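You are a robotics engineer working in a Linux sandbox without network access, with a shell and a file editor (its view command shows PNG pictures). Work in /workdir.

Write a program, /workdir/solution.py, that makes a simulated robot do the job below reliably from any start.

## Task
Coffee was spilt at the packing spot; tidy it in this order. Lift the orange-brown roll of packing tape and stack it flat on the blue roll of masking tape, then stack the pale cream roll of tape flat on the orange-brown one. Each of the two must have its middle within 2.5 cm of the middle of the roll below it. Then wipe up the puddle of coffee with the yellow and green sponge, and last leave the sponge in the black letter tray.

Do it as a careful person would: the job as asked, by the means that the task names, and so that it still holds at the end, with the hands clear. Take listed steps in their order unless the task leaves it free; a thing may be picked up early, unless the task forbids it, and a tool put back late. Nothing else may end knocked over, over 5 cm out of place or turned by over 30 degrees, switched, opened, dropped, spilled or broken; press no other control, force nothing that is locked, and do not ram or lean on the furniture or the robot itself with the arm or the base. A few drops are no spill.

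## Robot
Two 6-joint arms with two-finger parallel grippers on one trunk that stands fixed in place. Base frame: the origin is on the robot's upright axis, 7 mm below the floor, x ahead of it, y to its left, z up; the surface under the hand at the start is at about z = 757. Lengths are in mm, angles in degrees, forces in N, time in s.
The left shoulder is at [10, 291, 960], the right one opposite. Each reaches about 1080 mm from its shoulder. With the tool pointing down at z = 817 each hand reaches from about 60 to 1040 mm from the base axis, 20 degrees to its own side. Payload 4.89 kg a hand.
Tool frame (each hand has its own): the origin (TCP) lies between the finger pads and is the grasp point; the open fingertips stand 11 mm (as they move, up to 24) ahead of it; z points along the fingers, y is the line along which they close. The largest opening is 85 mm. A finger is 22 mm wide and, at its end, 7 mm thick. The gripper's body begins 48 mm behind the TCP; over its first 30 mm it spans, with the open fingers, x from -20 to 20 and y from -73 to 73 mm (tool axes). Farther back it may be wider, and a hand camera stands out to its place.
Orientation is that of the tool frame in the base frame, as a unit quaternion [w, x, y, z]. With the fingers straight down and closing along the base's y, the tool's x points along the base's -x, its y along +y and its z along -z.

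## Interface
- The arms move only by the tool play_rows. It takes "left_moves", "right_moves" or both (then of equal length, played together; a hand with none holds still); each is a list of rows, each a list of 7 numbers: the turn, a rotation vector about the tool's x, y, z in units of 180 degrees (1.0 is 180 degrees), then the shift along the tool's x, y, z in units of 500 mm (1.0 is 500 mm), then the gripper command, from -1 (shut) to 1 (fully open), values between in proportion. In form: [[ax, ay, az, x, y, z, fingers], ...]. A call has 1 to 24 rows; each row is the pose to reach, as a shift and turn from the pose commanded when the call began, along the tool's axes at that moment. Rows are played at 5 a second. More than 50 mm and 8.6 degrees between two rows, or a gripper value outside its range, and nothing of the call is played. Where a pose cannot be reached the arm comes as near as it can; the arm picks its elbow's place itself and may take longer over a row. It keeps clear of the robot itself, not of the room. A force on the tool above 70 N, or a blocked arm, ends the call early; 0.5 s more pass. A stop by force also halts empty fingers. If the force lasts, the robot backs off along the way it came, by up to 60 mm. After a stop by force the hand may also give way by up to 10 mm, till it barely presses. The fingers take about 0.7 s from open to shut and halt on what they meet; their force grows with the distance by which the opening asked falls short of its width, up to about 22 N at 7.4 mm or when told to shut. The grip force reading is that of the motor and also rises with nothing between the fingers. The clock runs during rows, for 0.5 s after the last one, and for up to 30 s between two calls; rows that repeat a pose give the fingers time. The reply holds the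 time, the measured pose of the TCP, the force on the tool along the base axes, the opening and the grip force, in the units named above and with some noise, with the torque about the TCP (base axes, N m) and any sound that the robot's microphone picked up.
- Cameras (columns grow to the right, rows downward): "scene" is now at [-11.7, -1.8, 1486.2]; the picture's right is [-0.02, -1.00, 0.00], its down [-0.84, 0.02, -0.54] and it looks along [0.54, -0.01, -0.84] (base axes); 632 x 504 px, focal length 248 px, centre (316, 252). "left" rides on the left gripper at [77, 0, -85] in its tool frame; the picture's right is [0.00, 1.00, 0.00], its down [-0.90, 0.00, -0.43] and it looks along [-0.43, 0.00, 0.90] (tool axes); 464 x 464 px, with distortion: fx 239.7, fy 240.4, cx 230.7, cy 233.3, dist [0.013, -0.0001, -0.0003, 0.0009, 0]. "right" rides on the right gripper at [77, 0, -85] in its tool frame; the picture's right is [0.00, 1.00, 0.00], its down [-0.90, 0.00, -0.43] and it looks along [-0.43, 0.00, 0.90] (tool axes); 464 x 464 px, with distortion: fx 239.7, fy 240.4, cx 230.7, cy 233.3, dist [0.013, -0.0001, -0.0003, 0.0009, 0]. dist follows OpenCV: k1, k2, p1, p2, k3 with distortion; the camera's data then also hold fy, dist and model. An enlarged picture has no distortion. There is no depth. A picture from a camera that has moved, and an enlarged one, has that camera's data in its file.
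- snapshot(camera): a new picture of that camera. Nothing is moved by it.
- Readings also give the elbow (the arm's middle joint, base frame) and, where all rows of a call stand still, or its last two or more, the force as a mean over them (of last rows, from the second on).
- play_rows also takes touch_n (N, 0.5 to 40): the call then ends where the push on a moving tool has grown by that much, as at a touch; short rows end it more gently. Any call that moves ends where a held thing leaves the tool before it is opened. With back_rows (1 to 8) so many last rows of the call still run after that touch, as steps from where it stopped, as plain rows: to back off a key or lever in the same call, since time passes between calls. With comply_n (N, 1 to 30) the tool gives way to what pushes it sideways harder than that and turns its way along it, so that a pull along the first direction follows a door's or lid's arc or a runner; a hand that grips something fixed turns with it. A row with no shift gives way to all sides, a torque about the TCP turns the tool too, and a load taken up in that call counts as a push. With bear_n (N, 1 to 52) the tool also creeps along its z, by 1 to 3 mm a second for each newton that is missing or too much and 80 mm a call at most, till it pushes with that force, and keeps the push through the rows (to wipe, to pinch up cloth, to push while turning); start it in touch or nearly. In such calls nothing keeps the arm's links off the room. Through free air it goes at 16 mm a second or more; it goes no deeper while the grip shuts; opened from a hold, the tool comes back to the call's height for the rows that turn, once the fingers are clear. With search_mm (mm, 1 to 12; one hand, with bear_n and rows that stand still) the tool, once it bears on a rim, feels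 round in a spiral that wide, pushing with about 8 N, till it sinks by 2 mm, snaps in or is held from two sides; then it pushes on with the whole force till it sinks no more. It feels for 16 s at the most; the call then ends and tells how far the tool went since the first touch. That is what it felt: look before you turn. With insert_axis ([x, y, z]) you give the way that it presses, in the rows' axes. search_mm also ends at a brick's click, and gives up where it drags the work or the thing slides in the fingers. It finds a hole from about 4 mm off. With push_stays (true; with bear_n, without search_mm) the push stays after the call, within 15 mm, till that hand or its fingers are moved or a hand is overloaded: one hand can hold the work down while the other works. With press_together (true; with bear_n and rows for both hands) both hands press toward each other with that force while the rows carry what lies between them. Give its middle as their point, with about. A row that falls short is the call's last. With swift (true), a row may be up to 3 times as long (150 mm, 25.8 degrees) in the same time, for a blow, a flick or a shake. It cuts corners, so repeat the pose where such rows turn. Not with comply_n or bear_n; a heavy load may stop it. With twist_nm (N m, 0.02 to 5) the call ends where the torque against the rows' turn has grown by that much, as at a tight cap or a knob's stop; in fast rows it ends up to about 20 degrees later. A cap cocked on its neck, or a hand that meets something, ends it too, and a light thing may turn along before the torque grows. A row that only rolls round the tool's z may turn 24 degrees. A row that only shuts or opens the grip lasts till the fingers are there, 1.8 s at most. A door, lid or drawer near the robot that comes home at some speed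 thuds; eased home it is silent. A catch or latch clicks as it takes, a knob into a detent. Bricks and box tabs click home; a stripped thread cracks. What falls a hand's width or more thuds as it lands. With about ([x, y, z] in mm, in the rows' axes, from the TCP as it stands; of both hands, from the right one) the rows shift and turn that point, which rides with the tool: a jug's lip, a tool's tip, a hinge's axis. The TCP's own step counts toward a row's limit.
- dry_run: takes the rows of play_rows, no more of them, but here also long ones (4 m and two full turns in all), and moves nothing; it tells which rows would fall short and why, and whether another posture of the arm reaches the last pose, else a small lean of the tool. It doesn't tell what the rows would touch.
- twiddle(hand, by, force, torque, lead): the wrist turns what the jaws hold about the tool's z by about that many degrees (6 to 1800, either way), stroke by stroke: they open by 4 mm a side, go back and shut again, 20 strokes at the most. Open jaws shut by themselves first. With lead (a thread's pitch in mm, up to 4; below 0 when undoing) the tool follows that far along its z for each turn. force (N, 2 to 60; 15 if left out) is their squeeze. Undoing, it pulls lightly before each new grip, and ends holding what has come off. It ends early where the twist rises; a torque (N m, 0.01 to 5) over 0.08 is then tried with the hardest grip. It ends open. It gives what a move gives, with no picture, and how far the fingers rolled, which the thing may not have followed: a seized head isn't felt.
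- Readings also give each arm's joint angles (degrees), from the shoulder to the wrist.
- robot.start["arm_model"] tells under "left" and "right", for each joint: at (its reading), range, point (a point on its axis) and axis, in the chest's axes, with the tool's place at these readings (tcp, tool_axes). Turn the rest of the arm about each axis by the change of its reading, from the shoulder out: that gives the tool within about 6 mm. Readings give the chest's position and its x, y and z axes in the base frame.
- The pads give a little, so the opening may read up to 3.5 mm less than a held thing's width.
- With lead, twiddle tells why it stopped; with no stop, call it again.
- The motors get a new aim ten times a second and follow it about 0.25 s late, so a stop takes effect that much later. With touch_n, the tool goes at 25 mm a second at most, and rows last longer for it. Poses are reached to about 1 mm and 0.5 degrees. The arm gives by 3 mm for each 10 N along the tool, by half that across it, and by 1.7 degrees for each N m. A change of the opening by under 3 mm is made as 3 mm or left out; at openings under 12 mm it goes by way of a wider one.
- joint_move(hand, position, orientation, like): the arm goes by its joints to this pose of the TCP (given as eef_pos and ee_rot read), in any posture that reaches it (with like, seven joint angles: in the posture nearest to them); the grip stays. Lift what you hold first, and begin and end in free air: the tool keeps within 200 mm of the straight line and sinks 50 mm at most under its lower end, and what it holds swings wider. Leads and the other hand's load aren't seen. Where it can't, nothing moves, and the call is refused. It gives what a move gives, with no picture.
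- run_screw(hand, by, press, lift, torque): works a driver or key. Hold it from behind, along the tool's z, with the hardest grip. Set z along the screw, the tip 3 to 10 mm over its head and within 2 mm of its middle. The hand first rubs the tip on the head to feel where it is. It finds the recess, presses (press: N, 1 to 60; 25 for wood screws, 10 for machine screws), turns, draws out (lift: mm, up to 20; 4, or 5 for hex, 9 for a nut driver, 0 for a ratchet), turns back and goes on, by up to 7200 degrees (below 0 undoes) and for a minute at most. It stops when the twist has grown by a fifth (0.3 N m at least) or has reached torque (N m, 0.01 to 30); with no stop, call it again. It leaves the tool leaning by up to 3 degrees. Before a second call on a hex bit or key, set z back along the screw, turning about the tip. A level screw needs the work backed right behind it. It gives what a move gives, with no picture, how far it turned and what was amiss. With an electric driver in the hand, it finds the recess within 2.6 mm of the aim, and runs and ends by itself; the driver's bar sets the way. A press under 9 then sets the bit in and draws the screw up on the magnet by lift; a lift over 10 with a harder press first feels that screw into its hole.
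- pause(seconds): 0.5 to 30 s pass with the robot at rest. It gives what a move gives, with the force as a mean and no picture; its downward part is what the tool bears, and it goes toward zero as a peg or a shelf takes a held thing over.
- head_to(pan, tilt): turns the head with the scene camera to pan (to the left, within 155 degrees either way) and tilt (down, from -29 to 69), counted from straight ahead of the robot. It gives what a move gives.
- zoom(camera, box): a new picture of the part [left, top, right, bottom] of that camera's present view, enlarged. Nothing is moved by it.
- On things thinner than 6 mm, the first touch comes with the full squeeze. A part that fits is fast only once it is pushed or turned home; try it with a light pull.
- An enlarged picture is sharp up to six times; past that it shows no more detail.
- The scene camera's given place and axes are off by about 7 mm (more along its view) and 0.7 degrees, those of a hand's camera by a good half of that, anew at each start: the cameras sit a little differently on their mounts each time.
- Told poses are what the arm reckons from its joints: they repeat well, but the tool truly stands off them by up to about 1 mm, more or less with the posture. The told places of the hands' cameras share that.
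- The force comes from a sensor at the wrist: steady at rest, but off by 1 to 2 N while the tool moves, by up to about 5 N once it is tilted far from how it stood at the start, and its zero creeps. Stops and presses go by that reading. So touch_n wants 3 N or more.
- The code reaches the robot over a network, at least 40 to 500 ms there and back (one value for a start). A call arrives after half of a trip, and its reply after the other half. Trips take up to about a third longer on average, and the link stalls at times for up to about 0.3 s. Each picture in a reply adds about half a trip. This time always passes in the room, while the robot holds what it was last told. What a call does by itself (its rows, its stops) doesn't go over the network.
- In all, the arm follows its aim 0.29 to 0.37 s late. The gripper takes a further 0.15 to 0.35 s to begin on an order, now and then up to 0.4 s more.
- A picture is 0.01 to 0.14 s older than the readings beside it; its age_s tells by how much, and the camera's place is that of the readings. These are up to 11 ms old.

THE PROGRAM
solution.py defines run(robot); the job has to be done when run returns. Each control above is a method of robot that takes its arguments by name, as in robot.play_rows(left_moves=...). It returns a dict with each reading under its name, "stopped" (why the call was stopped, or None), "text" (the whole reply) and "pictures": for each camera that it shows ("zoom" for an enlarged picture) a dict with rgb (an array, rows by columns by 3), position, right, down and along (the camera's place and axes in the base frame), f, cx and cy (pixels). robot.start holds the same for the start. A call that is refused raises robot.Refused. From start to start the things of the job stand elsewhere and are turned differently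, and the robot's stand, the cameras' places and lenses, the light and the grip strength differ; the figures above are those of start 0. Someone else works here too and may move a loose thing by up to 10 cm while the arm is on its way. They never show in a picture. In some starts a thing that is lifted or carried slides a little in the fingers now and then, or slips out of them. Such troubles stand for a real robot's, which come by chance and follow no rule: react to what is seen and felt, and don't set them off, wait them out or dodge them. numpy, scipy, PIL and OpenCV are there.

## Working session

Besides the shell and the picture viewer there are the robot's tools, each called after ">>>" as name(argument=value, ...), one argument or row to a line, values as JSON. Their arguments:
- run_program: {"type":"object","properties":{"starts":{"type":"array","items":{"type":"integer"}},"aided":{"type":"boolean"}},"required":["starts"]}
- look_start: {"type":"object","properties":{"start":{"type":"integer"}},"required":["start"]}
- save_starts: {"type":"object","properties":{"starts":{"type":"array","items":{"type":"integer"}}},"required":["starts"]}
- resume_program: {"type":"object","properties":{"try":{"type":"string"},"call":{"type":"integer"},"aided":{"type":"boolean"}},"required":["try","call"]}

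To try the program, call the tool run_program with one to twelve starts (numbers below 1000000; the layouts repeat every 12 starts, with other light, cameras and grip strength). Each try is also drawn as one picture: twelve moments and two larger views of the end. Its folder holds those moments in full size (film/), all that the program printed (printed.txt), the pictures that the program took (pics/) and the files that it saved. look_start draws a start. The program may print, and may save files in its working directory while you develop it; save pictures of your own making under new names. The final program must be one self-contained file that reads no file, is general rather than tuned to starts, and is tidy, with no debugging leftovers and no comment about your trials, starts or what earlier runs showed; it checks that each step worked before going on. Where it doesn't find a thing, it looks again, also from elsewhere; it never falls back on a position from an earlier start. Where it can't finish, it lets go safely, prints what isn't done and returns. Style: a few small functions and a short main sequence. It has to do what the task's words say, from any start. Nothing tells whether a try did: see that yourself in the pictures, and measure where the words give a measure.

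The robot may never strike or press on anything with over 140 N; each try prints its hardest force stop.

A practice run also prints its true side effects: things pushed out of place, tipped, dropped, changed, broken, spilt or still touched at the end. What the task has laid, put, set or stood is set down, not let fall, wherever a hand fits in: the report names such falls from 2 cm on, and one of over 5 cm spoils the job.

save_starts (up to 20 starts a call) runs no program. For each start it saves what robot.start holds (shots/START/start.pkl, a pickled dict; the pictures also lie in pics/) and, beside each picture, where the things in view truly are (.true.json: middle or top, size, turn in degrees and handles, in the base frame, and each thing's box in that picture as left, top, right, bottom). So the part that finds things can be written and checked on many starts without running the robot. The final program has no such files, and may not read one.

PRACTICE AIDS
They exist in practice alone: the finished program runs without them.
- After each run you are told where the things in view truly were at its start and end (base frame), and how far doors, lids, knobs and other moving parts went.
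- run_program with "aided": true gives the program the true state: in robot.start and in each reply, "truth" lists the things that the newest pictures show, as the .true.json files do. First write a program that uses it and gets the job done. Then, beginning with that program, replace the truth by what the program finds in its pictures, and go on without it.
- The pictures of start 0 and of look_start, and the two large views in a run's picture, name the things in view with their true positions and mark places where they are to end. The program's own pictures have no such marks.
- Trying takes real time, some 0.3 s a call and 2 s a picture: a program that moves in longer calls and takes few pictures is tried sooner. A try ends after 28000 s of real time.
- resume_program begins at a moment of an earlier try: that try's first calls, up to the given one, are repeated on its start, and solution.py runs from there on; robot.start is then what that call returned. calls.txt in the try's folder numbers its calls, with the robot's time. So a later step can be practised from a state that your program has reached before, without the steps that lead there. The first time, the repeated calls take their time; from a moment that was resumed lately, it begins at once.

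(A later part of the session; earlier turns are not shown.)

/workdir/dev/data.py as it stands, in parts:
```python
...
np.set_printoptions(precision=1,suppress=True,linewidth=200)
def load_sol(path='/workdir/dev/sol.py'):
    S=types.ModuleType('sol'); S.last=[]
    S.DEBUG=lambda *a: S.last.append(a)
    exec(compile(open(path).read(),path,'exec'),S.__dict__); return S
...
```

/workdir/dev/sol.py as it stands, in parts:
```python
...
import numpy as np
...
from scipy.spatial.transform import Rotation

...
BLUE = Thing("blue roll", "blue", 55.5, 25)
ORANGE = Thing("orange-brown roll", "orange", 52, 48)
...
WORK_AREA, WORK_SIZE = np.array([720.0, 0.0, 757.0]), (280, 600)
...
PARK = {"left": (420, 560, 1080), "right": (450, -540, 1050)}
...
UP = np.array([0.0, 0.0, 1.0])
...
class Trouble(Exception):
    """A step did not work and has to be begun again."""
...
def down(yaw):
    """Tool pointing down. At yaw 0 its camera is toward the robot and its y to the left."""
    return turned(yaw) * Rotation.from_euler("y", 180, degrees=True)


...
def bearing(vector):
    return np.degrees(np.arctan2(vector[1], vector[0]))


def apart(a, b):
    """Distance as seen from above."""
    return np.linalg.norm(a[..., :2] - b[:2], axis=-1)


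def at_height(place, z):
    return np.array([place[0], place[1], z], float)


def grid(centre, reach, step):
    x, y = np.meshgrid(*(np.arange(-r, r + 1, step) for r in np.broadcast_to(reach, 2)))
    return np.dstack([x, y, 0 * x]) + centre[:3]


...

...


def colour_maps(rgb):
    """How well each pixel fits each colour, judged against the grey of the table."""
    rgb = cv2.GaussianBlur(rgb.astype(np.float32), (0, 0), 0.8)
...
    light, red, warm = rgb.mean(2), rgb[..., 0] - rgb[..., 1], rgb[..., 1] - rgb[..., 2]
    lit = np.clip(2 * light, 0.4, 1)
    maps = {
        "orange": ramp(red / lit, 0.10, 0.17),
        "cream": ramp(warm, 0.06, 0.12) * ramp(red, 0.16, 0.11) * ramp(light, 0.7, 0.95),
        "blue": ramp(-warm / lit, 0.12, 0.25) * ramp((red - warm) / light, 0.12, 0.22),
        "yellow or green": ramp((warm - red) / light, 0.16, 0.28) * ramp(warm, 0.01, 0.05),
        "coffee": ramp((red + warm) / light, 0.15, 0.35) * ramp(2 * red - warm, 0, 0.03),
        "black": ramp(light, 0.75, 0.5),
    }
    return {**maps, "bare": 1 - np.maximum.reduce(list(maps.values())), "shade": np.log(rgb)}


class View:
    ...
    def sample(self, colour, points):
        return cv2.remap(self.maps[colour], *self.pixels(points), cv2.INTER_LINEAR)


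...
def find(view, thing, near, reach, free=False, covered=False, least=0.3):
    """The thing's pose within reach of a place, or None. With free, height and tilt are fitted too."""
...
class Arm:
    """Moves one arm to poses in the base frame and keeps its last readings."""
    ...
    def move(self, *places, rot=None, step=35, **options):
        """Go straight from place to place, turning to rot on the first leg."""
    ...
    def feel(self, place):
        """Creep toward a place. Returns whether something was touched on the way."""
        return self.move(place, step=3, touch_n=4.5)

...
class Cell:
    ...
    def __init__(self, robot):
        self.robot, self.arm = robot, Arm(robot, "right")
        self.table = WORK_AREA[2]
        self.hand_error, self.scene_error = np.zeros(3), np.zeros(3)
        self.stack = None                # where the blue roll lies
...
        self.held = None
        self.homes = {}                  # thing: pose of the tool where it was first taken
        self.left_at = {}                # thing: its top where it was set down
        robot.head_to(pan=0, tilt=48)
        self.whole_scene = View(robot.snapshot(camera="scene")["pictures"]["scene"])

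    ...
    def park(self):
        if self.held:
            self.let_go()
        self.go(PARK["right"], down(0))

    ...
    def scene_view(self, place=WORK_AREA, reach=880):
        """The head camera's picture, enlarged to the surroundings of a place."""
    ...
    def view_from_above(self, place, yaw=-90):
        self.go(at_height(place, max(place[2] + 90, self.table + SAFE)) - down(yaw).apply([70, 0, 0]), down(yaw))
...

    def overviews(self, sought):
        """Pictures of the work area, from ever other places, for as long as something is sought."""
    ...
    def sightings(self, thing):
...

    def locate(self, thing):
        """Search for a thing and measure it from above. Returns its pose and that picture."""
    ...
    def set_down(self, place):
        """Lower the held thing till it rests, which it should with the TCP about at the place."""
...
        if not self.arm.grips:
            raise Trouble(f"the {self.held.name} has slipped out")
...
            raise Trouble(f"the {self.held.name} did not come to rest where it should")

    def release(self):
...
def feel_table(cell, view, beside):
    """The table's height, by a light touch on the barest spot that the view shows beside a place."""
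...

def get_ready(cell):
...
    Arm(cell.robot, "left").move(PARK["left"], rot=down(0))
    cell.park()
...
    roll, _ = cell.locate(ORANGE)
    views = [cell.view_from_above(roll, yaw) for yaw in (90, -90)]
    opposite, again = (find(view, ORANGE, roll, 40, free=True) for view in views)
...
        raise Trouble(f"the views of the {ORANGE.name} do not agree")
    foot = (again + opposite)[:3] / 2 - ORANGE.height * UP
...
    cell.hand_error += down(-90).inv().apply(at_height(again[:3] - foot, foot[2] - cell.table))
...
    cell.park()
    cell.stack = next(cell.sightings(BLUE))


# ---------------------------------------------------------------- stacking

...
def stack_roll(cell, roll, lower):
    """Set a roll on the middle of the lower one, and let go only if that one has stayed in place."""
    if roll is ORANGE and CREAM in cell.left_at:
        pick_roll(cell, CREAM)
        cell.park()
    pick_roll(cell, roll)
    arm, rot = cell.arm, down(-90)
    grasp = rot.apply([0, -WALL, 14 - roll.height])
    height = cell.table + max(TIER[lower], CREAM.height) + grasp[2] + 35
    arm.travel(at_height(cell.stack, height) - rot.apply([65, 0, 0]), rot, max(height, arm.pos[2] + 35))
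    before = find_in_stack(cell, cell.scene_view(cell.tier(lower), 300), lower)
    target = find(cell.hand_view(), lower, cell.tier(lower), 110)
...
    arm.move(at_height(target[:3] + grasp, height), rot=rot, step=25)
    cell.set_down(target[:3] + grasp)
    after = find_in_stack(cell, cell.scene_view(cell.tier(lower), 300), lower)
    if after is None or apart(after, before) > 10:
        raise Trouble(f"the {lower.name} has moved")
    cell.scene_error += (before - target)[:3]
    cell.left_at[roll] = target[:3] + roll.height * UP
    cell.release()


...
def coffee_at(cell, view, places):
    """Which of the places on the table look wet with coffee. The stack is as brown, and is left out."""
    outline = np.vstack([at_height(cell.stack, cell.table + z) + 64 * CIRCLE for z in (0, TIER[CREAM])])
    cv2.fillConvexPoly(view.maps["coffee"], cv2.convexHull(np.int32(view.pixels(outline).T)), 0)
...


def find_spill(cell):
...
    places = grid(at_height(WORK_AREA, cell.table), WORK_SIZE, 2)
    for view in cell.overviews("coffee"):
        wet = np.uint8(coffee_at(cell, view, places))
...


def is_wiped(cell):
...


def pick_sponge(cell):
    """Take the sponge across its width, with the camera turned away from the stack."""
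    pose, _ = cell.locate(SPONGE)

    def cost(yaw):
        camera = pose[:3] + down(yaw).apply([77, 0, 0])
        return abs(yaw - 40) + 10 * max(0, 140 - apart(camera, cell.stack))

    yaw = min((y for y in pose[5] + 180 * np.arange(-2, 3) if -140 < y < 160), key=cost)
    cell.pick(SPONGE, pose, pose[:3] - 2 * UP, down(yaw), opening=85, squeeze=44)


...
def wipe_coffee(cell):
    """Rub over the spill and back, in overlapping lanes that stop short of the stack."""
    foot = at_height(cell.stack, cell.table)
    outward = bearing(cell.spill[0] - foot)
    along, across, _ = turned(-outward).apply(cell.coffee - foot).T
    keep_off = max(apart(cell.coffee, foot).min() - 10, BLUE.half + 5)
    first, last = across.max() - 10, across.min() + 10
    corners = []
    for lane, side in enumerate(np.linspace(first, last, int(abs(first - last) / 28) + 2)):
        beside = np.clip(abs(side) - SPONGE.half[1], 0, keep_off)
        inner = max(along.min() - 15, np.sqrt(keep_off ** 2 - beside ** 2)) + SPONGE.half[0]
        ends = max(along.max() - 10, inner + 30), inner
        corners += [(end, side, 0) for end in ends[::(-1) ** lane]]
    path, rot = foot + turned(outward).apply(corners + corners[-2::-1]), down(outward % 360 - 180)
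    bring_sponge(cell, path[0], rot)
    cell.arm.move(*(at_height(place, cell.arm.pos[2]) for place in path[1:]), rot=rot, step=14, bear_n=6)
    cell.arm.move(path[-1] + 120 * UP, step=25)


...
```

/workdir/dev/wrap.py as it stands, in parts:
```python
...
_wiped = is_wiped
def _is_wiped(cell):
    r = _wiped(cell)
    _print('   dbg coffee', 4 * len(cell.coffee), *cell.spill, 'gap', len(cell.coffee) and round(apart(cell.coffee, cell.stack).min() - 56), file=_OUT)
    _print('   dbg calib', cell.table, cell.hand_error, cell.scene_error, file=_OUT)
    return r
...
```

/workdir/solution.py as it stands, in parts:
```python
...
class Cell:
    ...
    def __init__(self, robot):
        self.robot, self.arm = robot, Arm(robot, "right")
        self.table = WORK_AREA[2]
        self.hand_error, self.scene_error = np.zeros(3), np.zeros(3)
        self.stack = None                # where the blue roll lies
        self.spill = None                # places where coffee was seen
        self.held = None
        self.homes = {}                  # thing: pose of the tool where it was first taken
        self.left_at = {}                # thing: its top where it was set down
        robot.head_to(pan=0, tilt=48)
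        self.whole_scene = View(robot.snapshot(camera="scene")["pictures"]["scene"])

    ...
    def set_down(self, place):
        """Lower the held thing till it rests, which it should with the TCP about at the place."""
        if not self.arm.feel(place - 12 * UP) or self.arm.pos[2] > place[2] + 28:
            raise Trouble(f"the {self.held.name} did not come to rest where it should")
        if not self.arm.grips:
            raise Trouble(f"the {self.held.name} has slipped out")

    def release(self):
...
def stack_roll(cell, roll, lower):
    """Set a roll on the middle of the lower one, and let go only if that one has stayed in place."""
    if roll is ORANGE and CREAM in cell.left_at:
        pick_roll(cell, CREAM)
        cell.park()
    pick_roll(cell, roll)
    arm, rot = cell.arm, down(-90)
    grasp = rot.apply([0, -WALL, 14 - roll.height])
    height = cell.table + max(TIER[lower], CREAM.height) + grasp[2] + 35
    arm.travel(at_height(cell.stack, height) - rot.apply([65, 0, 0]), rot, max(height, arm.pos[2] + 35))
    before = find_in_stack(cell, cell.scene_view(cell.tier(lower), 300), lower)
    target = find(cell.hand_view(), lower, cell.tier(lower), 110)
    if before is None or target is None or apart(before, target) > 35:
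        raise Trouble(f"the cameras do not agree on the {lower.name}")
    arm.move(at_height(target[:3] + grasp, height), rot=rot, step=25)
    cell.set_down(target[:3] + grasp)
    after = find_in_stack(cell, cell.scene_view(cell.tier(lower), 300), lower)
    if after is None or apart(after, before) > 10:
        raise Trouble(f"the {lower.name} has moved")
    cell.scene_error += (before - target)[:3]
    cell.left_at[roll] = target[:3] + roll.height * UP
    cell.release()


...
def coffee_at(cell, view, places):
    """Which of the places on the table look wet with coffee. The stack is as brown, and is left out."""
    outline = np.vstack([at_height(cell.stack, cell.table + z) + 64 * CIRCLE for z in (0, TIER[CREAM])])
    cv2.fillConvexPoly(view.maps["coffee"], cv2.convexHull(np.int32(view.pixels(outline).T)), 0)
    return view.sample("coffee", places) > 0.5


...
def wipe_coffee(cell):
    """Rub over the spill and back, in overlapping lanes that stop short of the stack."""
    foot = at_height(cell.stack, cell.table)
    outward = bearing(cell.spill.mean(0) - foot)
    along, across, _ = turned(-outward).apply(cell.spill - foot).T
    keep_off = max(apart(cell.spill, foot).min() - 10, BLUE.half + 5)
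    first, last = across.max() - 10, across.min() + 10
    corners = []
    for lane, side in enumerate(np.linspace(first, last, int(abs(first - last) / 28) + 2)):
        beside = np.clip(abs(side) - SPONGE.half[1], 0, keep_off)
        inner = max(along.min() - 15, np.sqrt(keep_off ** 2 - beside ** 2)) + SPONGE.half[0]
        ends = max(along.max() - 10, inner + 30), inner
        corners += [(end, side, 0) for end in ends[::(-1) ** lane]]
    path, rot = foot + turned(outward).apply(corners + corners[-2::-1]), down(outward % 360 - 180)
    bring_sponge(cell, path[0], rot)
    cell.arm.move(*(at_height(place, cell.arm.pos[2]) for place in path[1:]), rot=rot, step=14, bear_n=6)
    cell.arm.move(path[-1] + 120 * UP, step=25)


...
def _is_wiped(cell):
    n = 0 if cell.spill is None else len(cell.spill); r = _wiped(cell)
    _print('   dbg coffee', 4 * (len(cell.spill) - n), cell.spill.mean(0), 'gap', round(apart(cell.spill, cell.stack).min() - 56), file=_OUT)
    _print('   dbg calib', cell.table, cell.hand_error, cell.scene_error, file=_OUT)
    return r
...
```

View /workdir/pics/m.png

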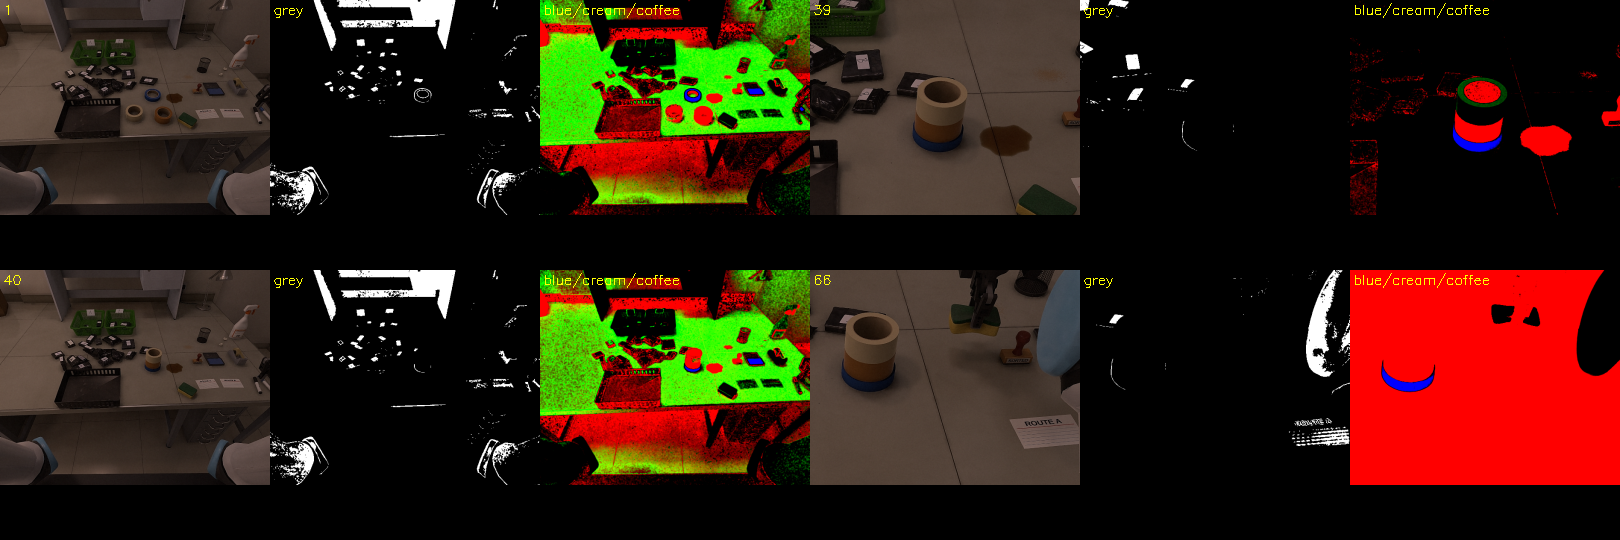

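```bash
cd /workdir && python - <<'E'
s=open('dev/sol.py').read()
def rep(a,b,n=1):
    global s
    assert s.count(a)>=1,a
    s=s.replace(a,b)
i,j=s.index('def colour_maps'),s.index('    light, red, warm =')
s=s[:i]+'''def table_colour(rgb):
    """The commonest tint among the brighter pixels: the table's, whatever the camera's cast."""
    pixels = rgb[::4, ::4].reshape(-1, 3) + 0.5
    pixels = pixels[pixels.sum(1) > 0.7 * np.percentile(pixels.sum(1), 75)]
    tints = np.diff(np.log(pixels))
    alike = cdist(tints[::50], tints) < 0.05
    return np.median(pixels[alike[alike.sum(1).argmax()]], axis=0)


def colour_maps(rgb):
    """How well each pixel fits each colour, judged against the grey of the table."""
    rgb = cv2.GaussianBlur(rgb.astype(np.float32), (0, 0), 0.8)
    rgb = 0.97 * rgb / table_colour(rgb) + 0.03
'''+s[j:]
rep('from scipy.spatial.transform','from scipy.spatial.distance import cdist\nfrom scipy.spatial.transform')
rep('''        if not self.arm.feel(place - 12 * UP) or self.arm.pos[2] > place[2] + 28:
            raise Trouble(f"the {self.held.name} did not come to rest where it should")
        if not self.arm.grips:
            raise Trouble(f"the {self.held.name} has slipped out")
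''','''        touched = self.arm.grips and self.arm.feel(place - 12 * UP)
        if not self.arm.grips:
            raise Trouble(f"the {self.held.name} has slipped out")
        if not touched or self.arm.pos[2] > place[2] + 28:
            raise Trouble(f"the {self.held.name} did not come to rest where it should")
''')
i,j=s.index('def get_ready'),s.index('# ---------------------------------------------------------------- stacking')
s=s[:i]+'''def get_ready(cell):
    """Find the table, the blue roll and, from opposite views of one roll, both cameras' errors."""
    Arm(cell.robot, "left").move(PARK["left"], rot=down(0))
    cell.park()
    scene = cell.scene_view()
    roll, _ = cell.locate(ORANGE)
    views = [cell.view_from_above(roll, yaw) for yaw in (90, -90)]
    opposite, again = (find(view, ORANGE, roll, 40, free=True) for view in views)
    if opposite is None or again is None or apart(again, roll) > 4:
        raise Trouble(f"the views of the {ORANGE.name} do not agree")
    foot = (again + opposite)[:3] / 2 - ORANGE.height * UP
    cell.table = feel_table(cell, views[1], foot)
    cell.hand_error += down(-90).inv().apply(at_height(again[:3] - foot, foot[2] - cell.table))
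    top = at_height(foot, cell.table + ORANGE.height)
    afar = find(scene, ORANGE, top, 60)
    if afar is not None:
        cell.scene_error += afar[:3] - top
    cell.park()
    cell.stack = next(cell.sightings(BLUE))


'''+s[j:]
rep('''    if before is None or target is None or apart(before, target) > 35:
        raise Trouble(f"the cameras do not agree on the {lower.name}")''','''    if before is None or target is None:
        raise Trouble(f"the {lower.name} is no longer where it was")''')
i,j=s.index('    return view.sample("coffee", places) > 0.5'),s.index('def pick_sponge')
s=s[:i]+'''    return cv2.blur(view.sample("coffee", places), (3, 3)) > 0.6


def find_spill(cell):
    """The middle and the radius of the broadest patch of coffee."""
    places = grid(at_height(WORK_AREA, cell.table), WORK_SIZE, 2)
    for view in cell.overviews("coffee"):
        wet = np.uint8(coffee_at(cell, view, places))
        from_edge = 2 * cv2.distanceTransform(wet, cv2.DIST_L2, 3)
        if from_edge.max() > 24:
            patches = cv2.connectedComponents(np.uint8(from_edge > 6))[1]
            patch = places[patches == patches.flat[from_edge.argmax()]]
            return patch.mean(0), apart(patch, patch.mean(0)).max()


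def is_wiped(cell):
    """Whether less than two square centimetres of coffee are left on and around the spill."""
    middle, radius = cell.spill = cell.spill or find_spill(cell)
    places = grid(middle, 100, 2)
    wet = coffee_at(cell, cell.scene_view(middle, 300), places)
    cell.coffee = places[wet & (apart(places, middle) < radius + 30)]
    return len(cell.coffee) < 50


'''+s[j:]
rep('bearing(cell.spill.mean(0) - foot)','bearing(cell.spill[0] - foot)'); rep('apply(cell.spill - foot)','apply(cell.coffee - foot)'); rep('apart(cell.spill, foot)','apart(cell.coffee, foot)')
rep('''        self.spill = None                # places where coffee was seen
''','''        self.spill = None                # middle and radius of the puddle as first seen
        self.coffee = None               # places that were wet at the last look
''')
open('dev/sol.py','w').write(s)
s=open('dev/wrap.py').read()
rep("n = 0 if cell.spill is None else len(cell.spill); r = _wiped(cell)","r = _wiped(cell)")
rep("4 * (len(cell.spill) - n), cell.spill.mean(0), 'gap', round(apart(cell.spill, cell.stack).min() - 56)","4 * len(cell.coffee), *cell.spill, 'gap', len(cell.coffee) and round(apart(cell.coffee, cell.stack).min() - 56)")
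open('dev/wrap.py','w').write(s)
E
grep "dbg coffee" runs/010_start36/trace.txt
```

```text
   dbg coffee 8860 [ 793.4 -286.1  754.4] gap 26
   dbg coffee 0 [ 793.4 -286.1  754.4] gap 26
   dbg coffee 0 [ 793.4 -286.1  754.4] gap 26
```

>>> save_starts(
  starts=[100,101,102,103,104,105,106,107,108,109,110,111,112,113,114,115,116,117,118,119],
)

```text
shots/100: start.pkl, pics/000_scene.true.json, pics/000_right.true.json, pics/000_left.true.json
shots/101: start.pkl, pics/000_scene.true.json, pics/000_right.true.json, pics/000_left.true.json
shots/102: start.pkl, pics/000_scene.true.json, pics/000_right.true.json, pics/000_left.true.json
shots/103: start.pkl, pics/000_scene.true.json, pics/000_right.true.json, pics/000_left.true.json
shots/104: start.pkl, pics/000_scene.true.json, pics/000_right.true.json, pics/000_left.true.json
shots/105: start.pkl, pics/000_scene.true.json, pics/000_right.true.json, pics/000_left.true.json
shots/106: start.pkl, pics/000_scene.true.json, pics/000_right.true.json, pics/000_left.true.json
shots/107: start.pkl, pics/000_scene.true.json, pics/000_right.true.json, pics/000_left.true.json
shots/108: start.pkl, pics/000_scene.true.json, pics/000_right.true.json, pics/000_left.true.json
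shots/109: start.pkl, pics/000_scene.true.json, pics/000_right.true.json, pics/000_left.true.json
shots/110: start.pkl, pics/000_scene.true.json, pics/000_right.true.json, pics/000_left.true.json
shots/111: start.pkl, pics/000_scene.true.json, pics/000_right.true.json, pics/000_left.true.json
shots/112: start.pkl, pics/000_scene.true.json, pics/000_right.true.json, pics/000_left.true.json
shots/113: start.pkl, pics/000_scene.true.json, pics/000_right.true.json, pics/000_left.true.json
shots/114: start.pkl, pics/000_scene.true.json, pics/000_right.true.json, pics/000_left.true.json
shots/115: start.pkl, pics/000_scene.true.json, pics/000_right.true.json, pics/000_left.true.json
shots/116: start.pkl, pics/000_scene.true.json, pics/000_right.true.json, pics/000_left.true.json
shots/117: start.pkl, pics/000_scene.true.json, pics/000_right.true.json, pics/000_left.true.json
shots/118: start.pkl, pics/000_scene.true.json, pics/000_right.true.json, pics/000_left.true.json
shots/119: start.pkl, pics/000_scene.true.json, pics/000_right.true.json, pics/000_left.true.json
```

>>> save_starts(
  starts=[120,121,122,123,124,125,126,127,128,129,130,131,132,133,134,135,136,137,138,139],
)

```text
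shots/120: start.pkl, pics/000_scene.true.json, pics/000_right.true.json, pics/000_left.true.json
shots/121: start.pkl, pics/000_scene.true.json, pics/000_right.true.json, pics/000_left.true.json
shots/122: start.pkl, pics/000_scene.true.json, pics/000_right.true.json, pics/000_left.true.json
shots/123: start.pkl, pics/000_scene.true.json, pics/000_right.true.json, pics/000_left.true.json
shots/124: start.pkl, pics/000_scene.true.json, pics/000_right.true.json, pics/000_left.true.json
shots/125: start.pkl, pics/000_scene.true.json, pics/000_right.true.json, pics/000_left.true.json
shots/126: start.pkl, pics/000_scene.true.json, pics/000_right.true.json, pics/000_left.true.json
shots/127: start.pkl, pics/000_scene.true.json, pics/000_right.true.json, pics/000_left.true.json
shots/128: start.pkl, pics/000_scene.true.json, pics/000_right.true.json, pics/000_left.true.json
shots/129: start.pkl, pics/000_scene.true.json, pics/000_right.true.json, pics/000_left.true.json
shots/130: start.pkl, pics/000_scene.true.json, pics/000_right.true.json, pics/000_left.true.json
shots/131: start.pkl, pics/000_scene.true.json, pics/000_right.true.json, pics/000_left.true.json
shots/132: start.pkl, pics/000_scene.true.json, pics/000_right.true.json, pics/000_left.true.json
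shots/133: start.pkl, pics/000_scene.true.json, pics/000_right.true.json, pics/000_left.true.json
shots/134: start.pkl, pics/000_scene.true.json, pics/000_right.true.json, pics/000_left.true.json
shots/135: start.pkl, pics/000_scene.true.json, pics/000_right.true.json, pics/000_left.true.json
shots/136: start.pkl, pics/000_scene.true.json, pics/000_right.true.json, pics/000_left.true.json
shots/137: start.pkl, pics/000_scene.true.json, pics/000_right.true.json, pics/000_left.true.json
shots/138: start.pkl, pics/000_scene.true.json, pics/000_right.true.json, pics/000_left.true.json
shots/139: start.pkl, pics/000_scene.true.json, pics/000_right.true.json, pics/000_left.true.json
```

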